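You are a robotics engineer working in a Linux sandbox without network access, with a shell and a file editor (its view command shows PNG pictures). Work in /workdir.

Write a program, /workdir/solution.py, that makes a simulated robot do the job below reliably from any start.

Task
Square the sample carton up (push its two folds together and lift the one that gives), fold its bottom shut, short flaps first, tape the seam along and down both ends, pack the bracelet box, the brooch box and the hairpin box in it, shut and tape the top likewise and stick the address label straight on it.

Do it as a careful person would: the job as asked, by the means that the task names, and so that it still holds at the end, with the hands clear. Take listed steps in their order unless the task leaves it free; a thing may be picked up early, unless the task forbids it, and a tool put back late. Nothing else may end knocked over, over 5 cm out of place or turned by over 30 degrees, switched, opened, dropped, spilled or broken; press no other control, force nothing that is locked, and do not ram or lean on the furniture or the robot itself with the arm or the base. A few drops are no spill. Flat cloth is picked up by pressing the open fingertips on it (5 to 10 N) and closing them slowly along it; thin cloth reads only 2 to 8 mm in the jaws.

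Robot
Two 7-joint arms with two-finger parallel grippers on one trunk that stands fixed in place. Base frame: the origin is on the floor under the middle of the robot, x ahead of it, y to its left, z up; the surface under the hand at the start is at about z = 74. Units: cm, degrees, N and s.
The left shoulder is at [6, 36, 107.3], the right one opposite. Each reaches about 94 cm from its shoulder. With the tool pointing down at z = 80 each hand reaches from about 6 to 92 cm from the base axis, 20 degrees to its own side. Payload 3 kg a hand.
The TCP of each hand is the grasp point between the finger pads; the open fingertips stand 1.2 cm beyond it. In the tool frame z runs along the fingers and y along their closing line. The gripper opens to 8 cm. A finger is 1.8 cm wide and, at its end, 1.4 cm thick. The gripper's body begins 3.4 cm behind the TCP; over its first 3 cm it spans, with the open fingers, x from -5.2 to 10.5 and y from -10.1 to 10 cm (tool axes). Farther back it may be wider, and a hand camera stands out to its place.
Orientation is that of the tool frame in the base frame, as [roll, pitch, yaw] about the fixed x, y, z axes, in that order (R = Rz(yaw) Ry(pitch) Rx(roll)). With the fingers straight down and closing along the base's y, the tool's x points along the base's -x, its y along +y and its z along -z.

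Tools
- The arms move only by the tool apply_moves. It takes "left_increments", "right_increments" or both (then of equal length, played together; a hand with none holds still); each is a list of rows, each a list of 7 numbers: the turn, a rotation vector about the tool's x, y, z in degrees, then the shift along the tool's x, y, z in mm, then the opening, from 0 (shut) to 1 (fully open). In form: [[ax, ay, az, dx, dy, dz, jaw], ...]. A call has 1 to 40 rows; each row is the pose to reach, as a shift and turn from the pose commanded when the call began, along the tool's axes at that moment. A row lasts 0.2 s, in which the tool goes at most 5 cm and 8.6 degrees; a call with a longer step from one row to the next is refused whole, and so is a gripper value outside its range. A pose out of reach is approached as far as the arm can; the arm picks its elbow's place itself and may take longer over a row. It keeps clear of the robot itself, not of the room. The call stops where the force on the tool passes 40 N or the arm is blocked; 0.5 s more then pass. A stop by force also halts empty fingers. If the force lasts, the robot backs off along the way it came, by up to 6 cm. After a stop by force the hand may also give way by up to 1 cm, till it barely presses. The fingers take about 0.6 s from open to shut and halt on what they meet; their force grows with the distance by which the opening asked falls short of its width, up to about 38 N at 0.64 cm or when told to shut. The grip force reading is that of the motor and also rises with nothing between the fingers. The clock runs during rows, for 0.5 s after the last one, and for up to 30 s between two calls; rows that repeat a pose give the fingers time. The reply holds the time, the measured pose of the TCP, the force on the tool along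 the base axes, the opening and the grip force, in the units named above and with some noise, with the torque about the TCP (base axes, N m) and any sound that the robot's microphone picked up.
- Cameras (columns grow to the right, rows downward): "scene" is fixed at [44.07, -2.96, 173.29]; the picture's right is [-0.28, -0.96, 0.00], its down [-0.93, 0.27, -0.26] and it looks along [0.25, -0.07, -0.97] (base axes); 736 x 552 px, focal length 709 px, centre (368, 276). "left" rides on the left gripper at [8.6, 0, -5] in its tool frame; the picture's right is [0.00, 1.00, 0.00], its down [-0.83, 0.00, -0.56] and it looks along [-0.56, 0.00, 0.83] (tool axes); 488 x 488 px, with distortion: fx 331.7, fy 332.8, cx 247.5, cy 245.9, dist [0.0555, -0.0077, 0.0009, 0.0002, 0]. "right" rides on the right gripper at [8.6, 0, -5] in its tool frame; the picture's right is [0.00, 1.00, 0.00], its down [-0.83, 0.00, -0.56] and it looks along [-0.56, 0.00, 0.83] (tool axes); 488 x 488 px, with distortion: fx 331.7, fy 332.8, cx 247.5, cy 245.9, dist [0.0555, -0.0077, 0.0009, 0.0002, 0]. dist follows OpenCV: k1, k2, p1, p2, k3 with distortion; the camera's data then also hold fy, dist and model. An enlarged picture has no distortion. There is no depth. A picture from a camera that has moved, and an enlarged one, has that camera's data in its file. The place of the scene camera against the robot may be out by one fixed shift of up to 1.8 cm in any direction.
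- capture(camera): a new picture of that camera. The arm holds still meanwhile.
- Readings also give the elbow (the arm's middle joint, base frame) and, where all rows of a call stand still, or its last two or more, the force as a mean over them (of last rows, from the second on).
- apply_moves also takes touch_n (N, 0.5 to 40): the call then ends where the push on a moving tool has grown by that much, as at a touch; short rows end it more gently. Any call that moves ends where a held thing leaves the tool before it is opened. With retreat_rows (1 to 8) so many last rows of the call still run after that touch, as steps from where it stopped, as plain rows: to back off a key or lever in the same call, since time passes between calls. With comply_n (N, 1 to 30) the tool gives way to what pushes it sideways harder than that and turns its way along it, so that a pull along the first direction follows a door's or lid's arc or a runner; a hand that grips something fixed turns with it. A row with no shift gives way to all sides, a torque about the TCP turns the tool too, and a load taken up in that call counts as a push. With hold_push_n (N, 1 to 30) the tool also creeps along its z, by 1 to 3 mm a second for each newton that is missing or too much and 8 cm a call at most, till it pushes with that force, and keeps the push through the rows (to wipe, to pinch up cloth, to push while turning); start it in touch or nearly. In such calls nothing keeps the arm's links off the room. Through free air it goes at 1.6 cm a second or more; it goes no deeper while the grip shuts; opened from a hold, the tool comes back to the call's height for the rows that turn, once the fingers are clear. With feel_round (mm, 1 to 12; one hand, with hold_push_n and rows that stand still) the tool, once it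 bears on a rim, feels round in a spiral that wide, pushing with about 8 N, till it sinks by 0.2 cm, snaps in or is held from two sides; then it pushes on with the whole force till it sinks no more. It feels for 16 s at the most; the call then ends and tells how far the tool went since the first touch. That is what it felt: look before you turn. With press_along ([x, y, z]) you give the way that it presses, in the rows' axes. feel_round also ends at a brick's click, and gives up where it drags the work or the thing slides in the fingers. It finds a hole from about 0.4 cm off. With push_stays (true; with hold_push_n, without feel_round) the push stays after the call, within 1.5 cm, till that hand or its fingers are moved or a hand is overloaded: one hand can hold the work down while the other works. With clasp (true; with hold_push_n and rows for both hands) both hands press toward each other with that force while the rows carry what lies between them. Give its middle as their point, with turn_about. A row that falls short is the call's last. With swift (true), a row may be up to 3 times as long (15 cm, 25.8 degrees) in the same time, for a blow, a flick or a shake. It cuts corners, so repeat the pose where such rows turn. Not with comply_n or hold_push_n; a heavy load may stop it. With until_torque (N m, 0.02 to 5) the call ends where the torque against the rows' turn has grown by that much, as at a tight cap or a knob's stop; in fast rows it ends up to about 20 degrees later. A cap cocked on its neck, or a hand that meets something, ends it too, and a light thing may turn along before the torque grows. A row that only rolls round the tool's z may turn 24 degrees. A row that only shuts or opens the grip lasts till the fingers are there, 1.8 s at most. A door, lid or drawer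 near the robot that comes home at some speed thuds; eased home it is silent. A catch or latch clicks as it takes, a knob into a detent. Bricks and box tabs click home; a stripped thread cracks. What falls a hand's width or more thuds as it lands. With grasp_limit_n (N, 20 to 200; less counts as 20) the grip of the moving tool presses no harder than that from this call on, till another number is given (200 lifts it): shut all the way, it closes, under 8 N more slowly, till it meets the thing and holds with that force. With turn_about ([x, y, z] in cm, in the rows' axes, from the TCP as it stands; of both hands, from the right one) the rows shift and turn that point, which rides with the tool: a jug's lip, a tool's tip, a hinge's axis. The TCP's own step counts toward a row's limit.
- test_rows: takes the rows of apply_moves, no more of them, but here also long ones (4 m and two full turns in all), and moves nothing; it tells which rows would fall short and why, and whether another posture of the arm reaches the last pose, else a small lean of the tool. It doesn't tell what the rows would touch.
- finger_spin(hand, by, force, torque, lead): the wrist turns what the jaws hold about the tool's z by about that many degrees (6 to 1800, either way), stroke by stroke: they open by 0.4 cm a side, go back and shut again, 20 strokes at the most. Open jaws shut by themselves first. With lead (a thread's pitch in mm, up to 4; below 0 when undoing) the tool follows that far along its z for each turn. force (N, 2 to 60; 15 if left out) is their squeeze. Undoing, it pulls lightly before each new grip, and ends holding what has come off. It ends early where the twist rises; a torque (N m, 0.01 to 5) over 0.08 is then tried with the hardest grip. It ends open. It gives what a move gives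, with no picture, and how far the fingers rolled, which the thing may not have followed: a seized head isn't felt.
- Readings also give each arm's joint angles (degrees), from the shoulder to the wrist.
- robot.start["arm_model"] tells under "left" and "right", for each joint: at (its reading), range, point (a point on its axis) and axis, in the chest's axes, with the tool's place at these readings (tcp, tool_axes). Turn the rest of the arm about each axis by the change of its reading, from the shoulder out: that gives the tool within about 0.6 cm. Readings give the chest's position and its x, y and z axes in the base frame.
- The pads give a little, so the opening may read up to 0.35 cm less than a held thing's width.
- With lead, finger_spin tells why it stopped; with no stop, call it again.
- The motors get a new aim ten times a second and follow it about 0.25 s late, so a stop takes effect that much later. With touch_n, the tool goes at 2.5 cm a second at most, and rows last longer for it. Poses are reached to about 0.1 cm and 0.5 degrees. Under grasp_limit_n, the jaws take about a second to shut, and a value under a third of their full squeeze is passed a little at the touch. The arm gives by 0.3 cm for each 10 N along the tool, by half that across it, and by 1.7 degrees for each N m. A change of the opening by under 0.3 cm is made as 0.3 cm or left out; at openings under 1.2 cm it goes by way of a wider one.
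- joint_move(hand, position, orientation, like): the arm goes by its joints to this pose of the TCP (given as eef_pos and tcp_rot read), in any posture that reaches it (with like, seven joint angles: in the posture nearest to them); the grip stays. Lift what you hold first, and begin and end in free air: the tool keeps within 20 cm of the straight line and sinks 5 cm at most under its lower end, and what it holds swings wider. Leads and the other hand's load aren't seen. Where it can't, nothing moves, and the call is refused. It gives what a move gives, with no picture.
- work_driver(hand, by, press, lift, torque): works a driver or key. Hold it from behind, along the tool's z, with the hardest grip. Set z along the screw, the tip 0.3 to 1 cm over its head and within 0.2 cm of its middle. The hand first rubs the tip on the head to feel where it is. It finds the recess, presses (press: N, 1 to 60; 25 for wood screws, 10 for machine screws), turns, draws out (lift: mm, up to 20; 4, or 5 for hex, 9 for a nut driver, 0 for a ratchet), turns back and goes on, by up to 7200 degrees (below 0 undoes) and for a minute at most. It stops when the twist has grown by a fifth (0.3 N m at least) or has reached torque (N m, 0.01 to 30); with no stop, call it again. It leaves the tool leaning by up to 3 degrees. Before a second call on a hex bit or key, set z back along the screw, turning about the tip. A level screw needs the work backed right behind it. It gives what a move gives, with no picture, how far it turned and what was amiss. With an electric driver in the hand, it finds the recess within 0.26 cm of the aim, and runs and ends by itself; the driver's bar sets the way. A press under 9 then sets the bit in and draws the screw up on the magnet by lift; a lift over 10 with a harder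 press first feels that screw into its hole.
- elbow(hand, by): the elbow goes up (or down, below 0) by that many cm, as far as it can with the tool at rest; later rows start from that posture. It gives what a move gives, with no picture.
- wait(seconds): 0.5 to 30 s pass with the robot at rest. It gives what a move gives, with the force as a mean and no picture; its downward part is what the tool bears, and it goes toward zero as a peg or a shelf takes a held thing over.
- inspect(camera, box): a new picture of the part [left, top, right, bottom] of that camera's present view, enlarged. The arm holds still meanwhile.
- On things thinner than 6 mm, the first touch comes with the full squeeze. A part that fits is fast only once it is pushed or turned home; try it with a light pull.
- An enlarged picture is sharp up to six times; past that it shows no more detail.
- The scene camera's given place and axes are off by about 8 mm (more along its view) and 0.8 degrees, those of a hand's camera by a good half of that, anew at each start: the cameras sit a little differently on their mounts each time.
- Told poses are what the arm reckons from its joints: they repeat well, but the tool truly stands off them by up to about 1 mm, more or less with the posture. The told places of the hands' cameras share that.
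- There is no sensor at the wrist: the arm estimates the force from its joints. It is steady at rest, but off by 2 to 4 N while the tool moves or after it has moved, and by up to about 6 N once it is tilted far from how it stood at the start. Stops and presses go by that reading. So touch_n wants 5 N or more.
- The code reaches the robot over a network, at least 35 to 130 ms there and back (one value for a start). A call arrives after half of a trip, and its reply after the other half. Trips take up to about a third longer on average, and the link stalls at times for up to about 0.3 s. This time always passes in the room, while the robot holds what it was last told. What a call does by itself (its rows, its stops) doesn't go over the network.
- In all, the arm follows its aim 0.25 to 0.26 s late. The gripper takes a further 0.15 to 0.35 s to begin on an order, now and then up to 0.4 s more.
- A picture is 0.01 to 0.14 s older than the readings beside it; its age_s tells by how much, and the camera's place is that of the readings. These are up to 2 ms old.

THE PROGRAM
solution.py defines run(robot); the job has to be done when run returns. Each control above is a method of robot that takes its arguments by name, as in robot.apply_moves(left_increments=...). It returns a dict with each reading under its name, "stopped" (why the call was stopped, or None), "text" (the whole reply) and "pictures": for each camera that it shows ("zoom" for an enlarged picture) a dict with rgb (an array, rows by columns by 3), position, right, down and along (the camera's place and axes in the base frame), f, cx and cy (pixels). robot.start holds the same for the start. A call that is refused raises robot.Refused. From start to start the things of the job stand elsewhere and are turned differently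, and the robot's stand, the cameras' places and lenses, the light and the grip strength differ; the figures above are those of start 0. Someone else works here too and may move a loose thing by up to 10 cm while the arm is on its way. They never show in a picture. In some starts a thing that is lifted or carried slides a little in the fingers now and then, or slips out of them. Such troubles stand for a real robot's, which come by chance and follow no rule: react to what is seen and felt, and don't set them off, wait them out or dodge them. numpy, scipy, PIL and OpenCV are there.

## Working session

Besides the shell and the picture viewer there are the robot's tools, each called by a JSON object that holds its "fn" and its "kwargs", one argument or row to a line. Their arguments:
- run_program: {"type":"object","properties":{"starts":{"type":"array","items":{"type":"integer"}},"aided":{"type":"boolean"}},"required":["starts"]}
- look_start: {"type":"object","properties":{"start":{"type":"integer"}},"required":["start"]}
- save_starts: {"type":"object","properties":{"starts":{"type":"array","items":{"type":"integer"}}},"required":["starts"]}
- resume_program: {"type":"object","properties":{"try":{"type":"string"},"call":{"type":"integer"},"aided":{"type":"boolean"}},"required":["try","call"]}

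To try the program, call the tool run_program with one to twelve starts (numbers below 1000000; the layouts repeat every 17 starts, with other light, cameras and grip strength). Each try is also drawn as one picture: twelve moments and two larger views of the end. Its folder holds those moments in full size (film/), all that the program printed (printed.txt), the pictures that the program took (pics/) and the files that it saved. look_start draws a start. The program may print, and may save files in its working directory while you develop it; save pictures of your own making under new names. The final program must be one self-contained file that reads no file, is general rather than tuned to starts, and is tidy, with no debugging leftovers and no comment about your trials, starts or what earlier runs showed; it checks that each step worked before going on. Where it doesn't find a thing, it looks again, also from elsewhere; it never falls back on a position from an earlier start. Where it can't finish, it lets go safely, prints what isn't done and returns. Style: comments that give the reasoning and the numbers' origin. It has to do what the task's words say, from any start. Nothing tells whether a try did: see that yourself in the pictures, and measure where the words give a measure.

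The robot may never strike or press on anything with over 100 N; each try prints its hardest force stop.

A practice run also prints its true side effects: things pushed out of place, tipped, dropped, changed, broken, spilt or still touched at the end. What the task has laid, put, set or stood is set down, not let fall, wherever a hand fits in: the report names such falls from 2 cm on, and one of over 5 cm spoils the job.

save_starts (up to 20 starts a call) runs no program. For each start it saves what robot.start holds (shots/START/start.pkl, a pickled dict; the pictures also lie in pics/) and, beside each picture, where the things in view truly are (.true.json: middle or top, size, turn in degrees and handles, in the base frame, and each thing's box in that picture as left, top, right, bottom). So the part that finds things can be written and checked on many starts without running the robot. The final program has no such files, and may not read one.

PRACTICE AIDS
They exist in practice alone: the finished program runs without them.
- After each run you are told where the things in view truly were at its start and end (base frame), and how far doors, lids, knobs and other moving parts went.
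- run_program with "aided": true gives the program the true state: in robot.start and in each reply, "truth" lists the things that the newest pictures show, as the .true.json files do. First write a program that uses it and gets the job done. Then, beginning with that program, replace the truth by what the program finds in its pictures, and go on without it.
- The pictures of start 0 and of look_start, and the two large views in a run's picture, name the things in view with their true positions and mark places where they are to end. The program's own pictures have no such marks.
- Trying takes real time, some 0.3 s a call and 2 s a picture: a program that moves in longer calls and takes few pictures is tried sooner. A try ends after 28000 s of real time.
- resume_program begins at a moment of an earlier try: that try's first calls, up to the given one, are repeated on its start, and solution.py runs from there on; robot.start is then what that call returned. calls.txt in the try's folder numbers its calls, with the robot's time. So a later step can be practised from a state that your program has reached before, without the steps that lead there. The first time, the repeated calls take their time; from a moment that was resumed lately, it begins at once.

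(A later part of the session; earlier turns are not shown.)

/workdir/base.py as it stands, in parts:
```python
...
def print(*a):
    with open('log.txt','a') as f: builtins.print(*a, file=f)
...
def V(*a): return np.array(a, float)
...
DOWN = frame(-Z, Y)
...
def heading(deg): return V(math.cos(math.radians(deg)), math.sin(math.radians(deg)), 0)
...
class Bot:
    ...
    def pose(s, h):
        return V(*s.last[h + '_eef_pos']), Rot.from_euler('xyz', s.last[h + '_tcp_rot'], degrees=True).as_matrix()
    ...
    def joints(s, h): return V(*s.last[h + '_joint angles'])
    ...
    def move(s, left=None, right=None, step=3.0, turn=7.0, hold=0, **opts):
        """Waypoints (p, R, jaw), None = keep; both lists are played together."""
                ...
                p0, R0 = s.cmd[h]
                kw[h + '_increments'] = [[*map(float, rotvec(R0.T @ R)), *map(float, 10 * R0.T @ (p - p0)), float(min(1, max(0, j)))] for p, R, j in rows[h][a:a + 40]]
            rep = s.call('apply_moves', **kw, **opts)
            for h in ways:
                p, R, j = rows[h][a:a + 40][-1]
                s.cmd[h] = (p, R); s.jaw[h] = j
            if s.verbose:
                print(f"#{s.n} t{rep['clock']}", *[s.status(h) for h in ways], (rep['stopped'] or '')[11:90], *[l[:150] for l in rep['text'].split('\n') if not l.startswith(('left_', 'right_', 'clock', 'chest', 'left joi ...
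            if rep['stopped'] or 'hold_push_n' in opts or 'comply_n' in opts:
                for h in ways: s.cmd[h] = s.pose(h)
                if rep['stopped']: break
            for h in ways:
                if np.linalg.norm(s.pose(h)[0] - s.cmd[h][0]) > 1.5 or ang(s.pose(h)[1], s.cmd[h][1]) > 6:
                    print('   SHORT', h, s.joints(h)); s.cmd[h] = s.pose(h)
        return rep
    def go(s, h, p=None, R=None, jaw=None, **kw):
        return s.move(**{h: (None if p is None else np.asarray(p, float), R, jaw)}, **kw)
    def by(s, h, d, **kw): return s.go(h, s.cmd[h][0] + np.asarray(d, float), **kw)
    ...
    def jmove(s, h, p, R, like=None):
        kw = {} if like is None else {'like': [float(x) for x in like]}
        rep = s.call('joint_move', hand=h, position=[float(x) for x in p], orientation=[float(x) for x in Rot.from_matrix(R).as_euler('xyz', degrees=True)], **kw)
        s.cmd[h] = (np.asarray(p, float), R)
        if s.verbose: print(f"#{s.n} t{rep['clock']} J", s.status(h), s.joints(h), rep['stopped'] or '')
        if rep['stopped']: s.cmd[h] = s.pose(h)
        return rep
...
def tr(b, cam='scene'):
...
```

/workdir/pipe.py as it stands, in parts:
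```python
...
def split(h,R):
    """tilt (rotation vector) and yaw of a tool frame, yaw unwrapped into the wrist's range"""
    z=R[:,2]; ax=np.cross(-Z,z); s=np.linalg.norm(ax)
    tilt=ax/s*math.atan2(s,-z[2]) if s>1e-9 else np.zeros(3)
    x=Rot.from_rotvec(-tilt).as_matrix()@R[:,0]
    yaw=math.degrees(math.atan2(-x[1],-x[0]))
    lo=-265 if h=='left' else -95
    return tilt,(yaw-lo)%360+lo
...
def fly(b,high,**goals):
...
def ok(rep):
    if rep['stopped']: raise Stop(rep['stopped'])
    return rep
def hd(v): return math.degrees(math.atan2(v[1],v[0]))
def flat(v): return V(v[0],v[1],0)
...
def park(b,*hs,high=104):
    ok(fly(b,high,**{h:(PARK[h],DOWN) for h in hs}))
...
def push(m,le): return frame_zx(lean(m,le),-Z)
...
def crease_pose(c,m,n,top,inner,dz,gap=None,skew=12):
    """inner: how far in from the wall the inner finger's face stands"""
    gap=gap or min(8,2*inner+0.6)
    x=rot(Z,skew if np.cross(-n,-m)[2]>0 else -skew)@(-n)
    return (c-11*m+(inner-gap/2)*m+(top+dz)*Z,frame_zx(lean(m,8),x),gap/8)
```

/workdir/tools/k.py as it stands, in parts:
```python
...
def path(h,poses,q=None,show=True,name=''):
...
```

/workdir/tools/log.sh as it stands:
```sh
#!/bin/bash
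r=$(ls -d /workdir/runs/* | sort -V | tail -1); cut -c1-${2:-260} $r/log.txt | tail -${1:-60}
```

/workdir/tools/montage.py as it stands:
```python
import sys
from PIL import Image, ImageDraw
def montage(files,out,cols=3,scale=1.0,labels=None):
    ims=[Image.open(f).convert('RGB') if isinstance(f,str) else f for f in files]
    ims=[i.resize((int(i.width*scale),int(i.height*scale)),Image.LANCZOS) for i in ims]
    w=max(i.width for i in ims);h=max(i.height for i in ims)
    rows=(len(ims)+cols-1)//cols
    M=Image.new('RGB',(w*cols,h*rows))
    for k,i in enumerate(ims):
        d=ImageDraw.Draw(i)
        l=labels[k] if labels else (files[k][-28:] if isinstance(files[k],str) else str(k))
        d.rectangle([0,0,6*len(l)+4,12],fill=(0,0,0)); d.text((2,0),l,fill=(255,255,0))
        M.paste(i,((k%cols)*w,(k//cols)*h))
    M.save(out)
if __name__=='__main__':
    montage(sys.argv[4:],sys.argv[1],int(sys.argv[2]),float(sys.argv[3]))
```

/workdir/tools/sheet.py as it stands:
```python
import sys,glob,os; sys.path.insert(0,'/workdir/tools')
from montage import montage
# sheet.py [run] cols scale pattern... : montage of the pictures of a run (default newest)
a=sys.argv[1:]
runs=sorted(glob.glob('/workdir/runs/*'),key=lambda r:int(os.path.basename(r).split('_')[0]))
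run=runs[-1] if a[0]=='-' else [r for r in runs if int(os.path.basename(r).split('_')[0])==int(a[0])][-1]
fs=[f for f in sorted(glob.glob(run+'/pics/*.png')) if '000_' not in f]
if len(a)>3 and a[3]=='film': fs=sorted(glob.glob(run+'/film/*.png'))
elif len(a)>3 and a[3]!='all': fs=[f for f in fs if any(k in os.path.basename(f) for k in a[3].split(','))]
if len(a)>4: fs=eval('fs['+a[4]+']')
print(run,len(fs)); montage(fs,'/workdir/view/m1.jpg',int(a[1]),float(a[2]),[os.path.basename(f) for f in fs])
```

```bash
cd /workdir && tools/log.sh 60 200
```

```text
   T C[48.9, -13.6, 86.4] y-58.0 t90 in[55.3, -9.4, 90.6] -58.0 bb=-1 bw=93 fb=-1 ft=0 lb=60 lt=-0 lw=87 rb=85 rt=0 rw=87
#2 t119.4 L [47.2 3.8 89.1] e0.1/0 F[-1 -1 4] w8.0/0 R [63.3 -23.4 89.2] e0.1/1 F[2 0 -2] w8.0/0 
#3 t124.2 L [48.7 1.3 97.2] e0.1/0 F[-0 -0 2] w8.0/0 R [62.0 -20.0 97.2] e0.1/0 F[0 0 0] w8.0/0 
   T C[48.9, -13.6, 86.4] y-58.0 t90 in[55.3, -9.4, 90.6] -58.0 bb=-1 bt=1 bw=93 fb=-1 ft=0 lb=60 lt=-0 lw=87 rb=85 rt=0
#5 t127.1 L [48.7 1.1 89.4] e0.2/1 F[0 -2 6] w8.0/0 R [62.0 -20.0 89.3] e0.2/0 F[-0 2 5] w8.0/0 
   T C[48.8, -13.4, 86.4] y-57.0 t90 in[55.2, -9.3, 90.6] -57.0 bb=-1 bt=1 bw=93 fb=-1 ft=1 lb=132 lt=-0 lw=87 rb=131 rt=0
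#6 t128.4 L [48.8 1.0 89.3] e0.2/1 F[-0 -0 4] w8.0/0 R [61.8 -19.8 89.3] e0.2/1 F[1 0 3] w8.0/0 
#7 t131.0 L [48.8 1.1 96.2] e0.0/0 F[-1 -1 0] w8.0/0 R [61.9 -19.9 96.2] e0.1/0 F[1 1 -2] w8.0/0 
   T C[48.7, -13.3, 86.4] y-58.0 t90 in[55.1, -9.2, 90.6] -58.0 bb=-1 bt=1 bw=93 fb=-1 lb=73 lt=-0 lw=87 rb=92 rt=0 rw=87
#9 t133.8 L [48.6 1.2 89.4] e0.2/1 F[0 -2 6] w8.0/0 R [62.0 -19.9 89.4] e0.2/1 F[1 2 4] w8.0/0 
   T C[48.7, -13.2, 86.4] y-58.0 t90 in[55.2, -9.1, 90.6] -58.0 bb=-1 bt=1 bw=93 fb=-1 lb=131 lt=-0 lw=87 rb=133 rt=0 rw=87
#10 t135.4 L [49.4 0.0 89.4] e0.2/0 F[2 -3 6] w3.3/2 R [61.1 -18.8 89.2] e0.3/1 F[-2 4 -1] w3.3/2 
   T C[48.8, -12.7, 86.4] y-58.0 t90 in[55.2, -8.6, 90.6] -58.0 bb=-1 bw=94 fb=-1 ft=-0 lb=144 lt=-0 lw=86 rb=154 rt=0 rw=86
#11 t136.9 L [48.7 1.1 89.2] e0.0/0 F[0 -2 2] w8.0/0 R [61.9 -19.8 89.2] e0.1/0 F[-1 1 0] w8.0/1 
#12 t139.5 L [48.8 1.1 96.2] e0.1/0 F[1 1 1] w8.0/0 R [61.9 -19.9 96.1] e0.1/0 F[1 0 -0] w8.0/0 
   T C[48.7, -13.2, 86.4] y-58.0 t90 in[55.3, -9.1, 90.6] -58.0 bb=-1 bt=1 bw=93 fb=-1 lb=105 lt=-0 lw=87 rb=105 rt=0 rw=87
#14 t142.3 L [48.6 1.2 89.4] e0.2/1 F[-0 -2 5] w8.0/1 R [61.9 -20.0 89.3] e0.1/0 F[0 2 2] w8.0/1 
   T C[48.7, -13.2, 86.4] y-58.0 t90 in[55.2, -9.1, 90.6] -58.0 bb=-1 bt=1 bw=93 fb=-1 lb=132 lt=-0 lw=87 rb=134 rt=0 rw=87
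#15 t143.9 L [49.3 0.1 89.2] e0.1/0 F[2 -2 1] w3.2/2 R [61.2 -18.8 89.1] e0.2/1 F[-1 4 1] w3.2/2 
   T C[49.0, -12.8, 86.4] y-58.0 t90 in[55.5, -8.8, 90.6] -58.0 bb=-1 bw=95 fb=-1 ft=0 lb=153 lt=-0 lw=85 rb=150 rt=0 rw=85
#16 t145.6 L [49.3 0.1 89.2] e0.1/0 F[1 -2 1] w1.9/1 R [61.2 -18.8 89.1] e0.2/0 F[-1 3 -1] w1.9/3 
   T C[48.9, -12.3, 86.4] y-58.0 t90 in[55.4, -8.2, 90.6] -58.0 bb=-1 bw=99 fb=-1 ft=0 lb=164 lt=-0 lw=81 rb=165 rt=0 rw=81
#17 t147.7 L [48.7 1.0 89.2] e0.1/0 F[0 -0 1] w8.0/0 R [61.9 -19.9 89.1] e0.1/1 F[-0 1 -0] w8.0/0 
#18 t150.2 L [48.8 1.1 96.2] e0.1/0 F[-1 0 -1] w8.0/0 R [61.9 -19.8 96.2] e0.1/1 F[1 -0 -2] w8.0/0 
   T C[49.1, -14.2, 86.4] y-54.0 t90 in[55.3, -9.7, 90.6] -54.0 bb=-1 bt=1 bw=99 fb=-1 lb=164 lt=-0 lw=81 rb=164 rt=0 rw=81
```

```bash
cd /workdir
cat >> pipe.py <<'E'
def crease(b,hand,c,m,n,top,gap=1.6):
    P=lambda inner,dz,g: crease_pose(c,m,n,top,inner,dz,g)
    ok(fly(b,top+9,**{hand:P(3.0,6,6)}))
    ok(b.move(**{hand:[P(3.0,1,5),P(2.4,-1,3.4),P(2.0,-2.2,3.0)]},step=0.7,hold=2)); tr(b,None)
    ok(b.move(**{hand:P(gap-0.5,-2.2,gap)},step=0.3,hold=4)); tr(b,None)
    ok(b.move(**{hand:[P(2.4,-2,3.6),P(2.6,2,4),P(1,8,4)]},step=0.7)); tr(b)
def vise(b,c,a,top,at=4,le=32):
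    n=np.cross(Z,a)
    def P(m,o,dz): return (c+at*a-7.5*m+o*m+(top+dz)*Z,push(m,le),1)
    both=lambda o,dz: dict(left=P(-n,o,dz),right=P(n,o,dz))
    ok(fly(b,top+12,**both(-4,5.5))); tr(b)
    for o,dz in ((-1.8,5.5),(0.6,5.2),(2.4,4),(3.0,2.8),(3.0,1.7)):
        ok(b.move(**both(o,dz),step=0.7)); tr(b,None)
def hold_pose(c,a,top,off,dz,at=-9.6,le=55):
    return (c+at*a+off*np.cross(Z,a)+(top+dz)*Z,push(a,le),1)
E
cat > solution.py <<'E'
import sys; sys.path.insert(0,'/workdir')
from pipe import *
def run(robot):
    b = Bot(robot)
    def where():
        tr(b); a=heading(b.truth['sample carton']['yaw']); return flat(b.truth['inside']['top']),a,np.cross(Z,a)
    try:
        c,a,n=where()
        ok(b.move(left=(b.cmd['left'][0]-3*a,),right=(b.cmd['right'][0]+3*a,)))
        crease(b,'left',c,a,n,91.2)
        crease(b,'right',c,-a,n,91.2)
        c,a,n=where()
        vise(b,c,a,91.2); tr(b); print(b.joints('left'),b.joints('right'))
        b.by('left',5*Z+3*n); tr(b,None)
        ok(fly(b,103,left=hold_pose(c,a,91.2,4,6.5,-14))); tr(b)
        for off,dz in ((4,6.5),(1.5,5.5),(0,4),(0,1.7)):
            ok(b.go('left',*hold_pose(c,a,91.2,off,dz),step=0.7)); tr(b,None)
        b.by('right',6*Z-3*n); park(b,'right'); tr(b)
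    except Stop as e: print('STOP',e); tr(b)
E
```

```text
(no output)
```

{"fn": "resume_program", "kwargs": {
  "try": "032_start4",
  "call": 60,
  "aided": true
}}

```text
start 4: the program crashed; ended at 124 s after 6 calls; force stops 0; side effects: none; picture: runs/034_start4/film.png
truly, at the start (base frame, cm): sample carton middle [66.5, -14.0, 74.2], turned -93.0 degrees; bracelet box middle [68.0, 6.8, 75.6], turned 150.0 degrees; sample carton inside top [62.3, -13.8, 81.8], turned -93.0 degrees; brooch box middle [51.8, 11.8, 75.8], turned -61.0 degrees; hairpin box middle [51.0, 26.4, 75.5], turned 151.0 degrees; address label middle [78.5, 17.6, 81.5], turned -98.0 degrees; sample carton back bottom flap middle [57.1, -28.5, 75.1], turned to 0.0 degrees (shut 90.0, open 0.0); sample carton front bottom flap middle [57.9, -13.5, 74.2], turned to 0.0 degrees (shut 90.0, open 0.0); sample carton left bottom flap middle [58.5, -10.1, 74.8], turned to 0.0 degrees (shut 90.0, open 0.0); sample carton back wall middle [65.7, -29.0, 75.1], turned to 178.0 degrees (shut 90.0, open 0.0); sample carton left wall middle [66.7, -10.5, 74.8], turned to 2.0 degrees (shut 90.0, open 0.0); sample carton back top flap middle [74.3, -29.5, 75.1], turned to 0.0 degrees (shut 90.0, open 0.0); label feeder middle [81.0, 17.2, 77.7], turned -98.0 degrees; sample carton front top flap middle [75.2, -14.5, 74.2], turned to 0.0 degrees (shut 90.0, open 0.0); sample carton left top flap middle [75.0, -11.0, 74.8], turned to 0.0 degrees (shut 90.0, open 0.0); blue tape gun middle [68.7, -51.2, 76.9], turned 13.0 degrees
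truly, at the end (base frame, cm): sample carton middle [48.9, -13.6, 86.4], turned -58.0 degrees; bracelet box middle [68.0, 6.8, 75.6], turned 150.0 degrees; sample carton inside top [55.3, -9.4, 90.6], turned -58.0 degrees; brooch box middle [50.7, 12.5, 75.8], turned -73.0 degrees; hairpin box middle [51.0, 26.4, 75.5], turned 151.0 degrees; address label middle [78.5, 17.6, 81.5], turned -98.0 degrees; sample carton right wall middle [61.5, -19.2, 86.4], turned to 87.4 degrees (shut 90.0, open 0.0); sample carton right bottom flap middle [59.6, -15.9, 91.2], turned to 85.0 degrees (shut 90.0, open 0.0); sample carton left bottom flap middle [51.2, -3.1, 92.7], turned to 59.9 degrees (shut 90.0, open 0.0); sample carton right top flap middle [61.5, -19.2, 78.2], turned to 0.4 degrees (shut 90.0, open 0.0); sample carton left wall middle [49.5, -0.3, 86.4], turned to 87.4 degrees (shut 90.0, open 0.0); sample carton front bottom flap middle [48.8, -13.6, 95.0], turned to -1.0 degrees (shut 90.0, open 0.0); sample carton back bottom flap middle [62.2, -5.9, 95.0], turned to -1.0 degrees (shut 90.0, open 0.0); sample carton back wall middle [62.2, -5.9, 86.4], turned to 92.6 degrees (shut 90.0, open 0.0); sample carton front top flap middle [48.9, -13.5, 77.8], turned to 0.5 degrees (shut 90.0, open 0.0); sample carton back top flap middle [62.2, -5.9, 77.8], turned to 0.6 degrees (shut 90.0, open 0.0)
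truly, parts that move: sample carton back bottom flap turns from 90 (shut) to 0 (open) degrees: 0 at the start, -1 to 0 on the way, -1 at the end; sample carton front bottom flap turns from 90 (shut) to 0 (open) degrees: 0 at the start, -1 to 0 on the way, -1 at the end; sample carton left bottom flap turns from 90 (shut) to 0 (open) degrees: 0 at the start, 0 to 59.9 on the way, 59.9 at the end; sample carton back wall turns from 90 (shut) to 0 (open) degrees: 178 at the start, 92.6 to 178 on the way, 92.6 at the end; sample carton left wall turns from 90 (shut) to 0 (open) degrees: 2 at the start, 2 to 87.4 on the way, 87.4 at the end; sample carton back top flap turns from 90 (shut) to 0 (open) degrees: 0 at the start, 0 to 0.6 on the way, 0.6 at the end; sample carton front top flap turns from 90 (shut) to 0 (open) degrees: 0 at the start, 0 to 0.5 on the way, 0.5 at the end; sample carton left top flap turns from 90 (shut) to 0 (open) degrees: 0 at the start, -0.5 to 0 on the way, -0.5 at the end
Traceback (most recent call last):
  File "solution.py", line 10, in run
    crease(b,'left',c,a,n,91.2)
    ~~~~~~^^^^^^^^^^^^^^^^^^^^^
  File "/workdir/pipe.py", line 113, in crease
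    ok(b.move(**{hand:P(gap-0.5,-2.2,gap)},step=0.3,hold=4)); tr(b,None)
       ~~~~~~^^^^^^^^^^^^^^^^^^^^^^^^^^^^^^^^^^^^^^^^^^^^^^
  File "/workdir/base.py", line 76, in move
    rep = s.call('apply_moves', **kw, **opts)
  File "/workdir/base.py", line 42, in call
    return s.take(getattr(s.r, name)(**kw))
                  ~~~~~~~~~~~~~~~~~~^^^^^^
Refused: row 1 steps farther than a row can; nothing moved
```

```bash
cd /workdir && tools/log.sh 60 200;  python3 tools/sheet.py - 4 0.5 scene
```

```text
   T C[48.9, -13.6, 86.4] y-58.0 t90 in[55.3, -9.4, 90.6] -58.0 bb=-1 bt=1 bw=93 fb=-1 ft=0 lb=60 lt=-0 lw=87 rb=85 rt=0 rw=87
#2 t119.5 L [47.3 3.8 89.1] e0.1/0 F[-2 -1 4] w8.0/0 R [63.3 -23.5 89.2] e0.0/1 F[2 0 -2] w8.0/0 
#3 t122.4 L [48.3 1.9 100.1] e3.7/44 F[-1 0 2] w6.0/0  left hand out of reach, approached as far as the arm can: row 12 (row 12: joint 1, 6 at its end (1 is at the shoulder); short by 0.6 cm and 8.0 d
   SHORT left [ 163.4  -26.  -116.3  108.8  154.9  -32.8 -141.4]
#4 t123.2 L [48.3 2.0 99.7] e11.1/42 F[-1 -0 3] w6.0/0  left hand out of reach, approached as far as the arm can: row 1 (row 1: joint 1, 6 at its end (1 is at the shoulder); short by 0.4 cm and 2.0 de
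   SHORT left [ 164.5  -25.7 -117.3  109.1  154.5  -32.5 -139.5]
   T C[48.9, -13.6, 86.4] y-58.0 t90 in[55.3, -9.4, 90.6] -58.0 bb=-1 bt=1 bw=93 fb=-1 ft=0 lb=60 lt=-0 lw=87 rb=85 rt=0 rw=87
#5 t124.3 L [48.2 1.9 99.1] e10.5/40 F[-1 -0 3] w2.9/0  left hand out of reach, approached as far as the arm can: row 3 (row 3: joint 1, 6 at its end (1 is at the shoulder); short by 0.3 cm and 2.0 de
   SHORT left [ 163.7  -26.9 -115.1  110.2  149.2  -32.5 -132.5]
/workdir/runs/034_start4 2
```

View /workdir/view/m1.jpg

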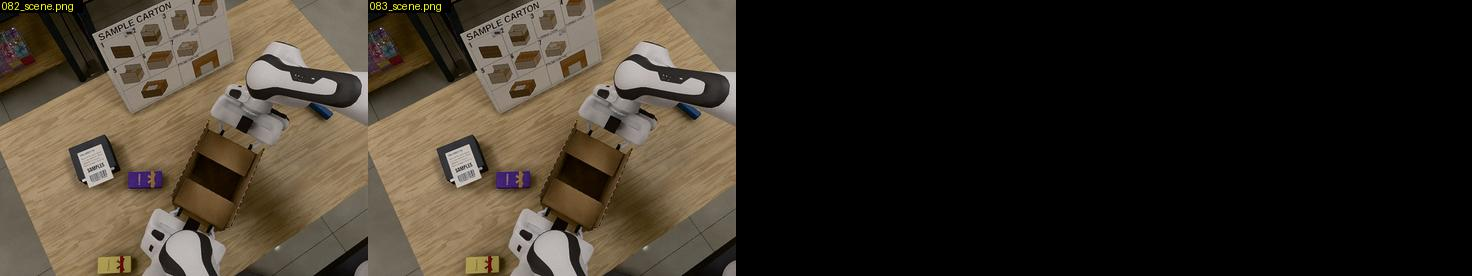

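```bash
cd /workdir
cat >> pipe.py <<'E'
def like(h,p,R):
    s=1 if h=='left' else -1
    az=hd(p-V(6,36*s,0)); yaw=split(h,R)[1]
    return [-s*az,15,0,120,0,50,s*(yaw-az)]
def hop(b,high,**goals):
    """up, across by the joints, down"""
    ups={h:(V(*b.cmd[h][0][:2],high),None,g[2] if len(g)>2 else None) for h,g in goals.items() if b.cmd[h][0][2]<high-1}
    if ups: ok(b.move(**ups,step=4.5))
    for h,g in goals.items():
        p=V(g[0][0],g[0][1],max(high,g[0][2])); ok(b.jmove(h,p,g[1],like(h,p,g[1])))
    return b.move(**goals,step=4)
E
sed -i 's/ok(fly(b,top+9,\*\*{hand:P(3.0,6,6)}))/ok(hop(b,top+15,**{hand:P(3.0,6,6)}))/; s/ok(fly(b,top+12,\*\*both(-4,5.5)))/ok(hop(b,top+15,**both(-4,5.5)))/' pipe.py
sed -i 's/ok(fly(b,103,left=hold_pose/ok(hop(b,106,left=hold_pose/' solution.py
python3 - <<'E'
import re
s=open('/workdir/base.py').read()
s=s.replace("print('   SHORT', h, s.joints(h)); s.cmd[h] = s.pose(h)","print('   SHORT', h, s.joints(h)); s.cmd[h] = s.pose(h); rep['stopped'] = 'short'")
s=s.replace("            if rep['stopped'] or 'hold_push_n'","            if rep['stopped'] or 'hold_push_n'").replace("        return rep\n    def go(","            if rep['stopped']: break\n        return rep\n    def go(")
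open('/workdir/base.py','w').write(s)
E
```

```text
(no output)
```

{"fn": "resume_program", "kwargs": {
  "try": "032_start4",
  "call": 60,
  "aided": true
}}

```text
start 4: the program ran to its end; ended at 132 s after 8 calls; force stops 0; side effects: sample carton left is still touched; sample carton left bottom is still touched; sample carton front bottom is still touched; picture: runs/035_start4/film.png
truly, at the start (base frame, cm): sample carton middle [66.5, -14.0, 74.2], turned -93.0 degrees; bracelet box middle [68.0, 6.8, 75.6], turned 150.0 degrees; sample carton inside top [62.3, -13.8, 81.8], turned -93.0 degrees; brooch box middle [51.8, 11.8, 75.8], turned -61.0 degrees; hairpin box middle [51.0, 26.4, 75.5], turned 151.0 degrees; address label middle [78.5, 17.6, 81.5], turned -98.0 degrees; sample carton back bottom flap middle [57.1, -28.5, 75.1], turned to 0.0 degrees (shut 90.0, open 0.0); sample carton front bottom flap middle [57.9, -13.5, 74.2], turned to 0.0 degrees (shut 90.0, open 0.0); sample carton left bottom flap middle [58.5, -10.1, 74.8], turned to 0.0 degrees (shut 90.0, open 0.0); sample carton back wall middle [65.7, -29.0, 75.1], turned to 178.0 degrees (shut 90.0, open 0.0); sample carton left wall middle [66.7, -10.5, 74.8], turned to 2.0 degrees (shut 90.0, open 0.0); sample carton back top flap middle [74.3, -29.5, 75.1], turned to 0.0 degrees (shut 90.0, open 0.0); label feeder middle [81.0, 17.2, 77.7], turned -98.0 degrees; sample carton front top flap middle [75.2, -14.5, 74.2], turned to 0.0 degrees (shut 90.0, open 0.0); sample carton left top flap middle [75.0, -11.0, 74.8], turned to 0.0 degrees (shut 90.0, open 0.0); blue tape gun middle [68.7, -51.2, 76.9], turned 13.0 degrees
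truly, at the end (base frame, cm): sample carton middle [47.3, -12.8, 86.4], turned -64.0 degrees; bracelet box middle [68.0, 6.8, 75.6], turned 150.0 degrees; brooch box middle [50.7, 12.5, 75.8], turned -73.0 degrees; hairpin box middle [51.0, 26.4, 75.5], turned 151.0 degrees; address label middle [78.5, 17.6, 81.5], turned -98.0 degrees; sample carton left bottom flap middle [50.0, -1.1, 87.2], turned to 160.1 degrees (shut 90.0, open 0.0); sample carton left wall middle [49.5, 0.1, 86.4], turned to 85.5 degrees (shut 90.0, open 0.0); sample carton right wall middle [59.4, -20.0, 86.4], turned to 85.5 degrees (shut 90.0, open 0.0); sample carton right bottom flap middle [58.2, -17.0, 92.9], turned to 57.7 degrees (shut 90.0, open 0.0); sample carton left top flap middle [49.5, 0.1, 78.2], turned to -0.5 degrees (shut 90.0, open 0.0); sample carton right top flap middle [59.3, -20.0, 78.2], turned to 0.5 degrees (shut 90.0, open 0.0); sample carton back wall middle [61.6, -7.1, 86.4], turned to 94.5 degrees (shut 90.0, open 0.0); sample carton front bottom flap middle [47.2, -12.9, 95.0], turned to -1.0 degrees (shut 90.0, open 0.0); sample carton back bottom flap middle [61.7, -7.0, 95.0], turned to -2.6 degrees (shut 90.0, open 0.0); sample carton front top flap middle [47.3, -12.8, 77.8], turned to 0.6 degrees (shut 90.0, open 0.0); sample carton back top flap middle [61.5, -7.1, 77.8], turned to 0.9 degrees (shut 90.0, open 0.0)
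truly, parts that move: sample carton back bottom flap turns from 90 (shut) to 0 (open) degrees: 0 at the start, -2.6 to 0 on the way, -2.6 at the end; sample carton front bottom flap turns from 90 (shut) to 0 (open) degrees: 0 at the start, -1 to 0 on the way, -1 at the end; sample carton left bottom flap turns from 90 (shut) to 0 (open) degrees: 0 at the start, 0 to 160.1 on the way, 160.1 at the end; sample carton back wall turns from 90 (shut) to 0 (open) degrees: 178 at the start, 92.6 to 178 on the way, 94.5 at the end; sample carton left wall turns from 90 (shut) to 0 (open) degrees: 2 at the start, 2 to 87.4 on the way, 85.5 at the end; sample carton back top flap turns from 90 (shut) to 0 (open) degrees: 0 at the start, 0 to 1.6 on the way, 0.9 at the end; sample carton front top flap turns from 90 (shut) to 0 (open) degrees: 0 at the start, 0 to 0.6 on the way, 0.6 at the end; sample carton left top flap turns from 90 (shut) to 0 (open) degrees: 0 at the start, -0.5 to 0 on the way, -0.5 at the end
```

```bash
cd /workdir && tools/log.sh 70 200 | sed 's/bt=-*[0-9]* //; s/ft=-*[0-9]* //; s/lt=-*[0-9]* //; s/rt=-*[0-9]*//; s/rw=[0-9]*//; s/bw=[0-9]* //; s/C\[[^]]*\] y[-0-9.]* t90//';  python3 tools/sheet.py - 4 0.5 scene
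```

```text
   T  in[55.3, -9.4, 90.6] -58.0 bb=-1 fb=-1 lb=60 lw=87 rb=85  
#2 t119.4 L [47.2 3.8 89.1] e0.1/0 F[-1 -1 4] w8.0/0 R [63.3 -23.4 89.2] e0.1/1 F[2 0 -2] w8.0/0 
#3 t120.8 L [47.2 3.8 106.2] e0.1/0 F[-0 1 3] w6.0/0 
#4 t126.2 J L [49.5 -0.0 106.2] e0.0/0 F[-0 0 1] w6.0/0 [ 47.8  -0.3  -8.8 122.3   3.4  50.5  56.9] 
#5 t127.3 L [49.5 -0.1 97.2] e0.1/0 F[-1 -2 1] w6.0/0 
#6 t130.9 L [49.7 -0.5 89.1] e0.1/0 F[0 0 6] w2.9/1 
   T  in[54.8, -8.8, 90.7] -59.0 bb=-1 fb=-1 lb=140 lw=86 rb=58  
#7 t132.4 L [49.6 -0.3 89.0] e0.1/0 F[2 1 3] w1.4/4 row 5 (left hand): the held thing left the tool; the commanded pose is now the 
STOP stopped in row 5 (left hand): the held thing left the tool; the commanded pose is now the measured one
   T  bb=-3 fb=-1 lb=160 lw=86 rb=58  
/workdir/runs/035_start4 3
```

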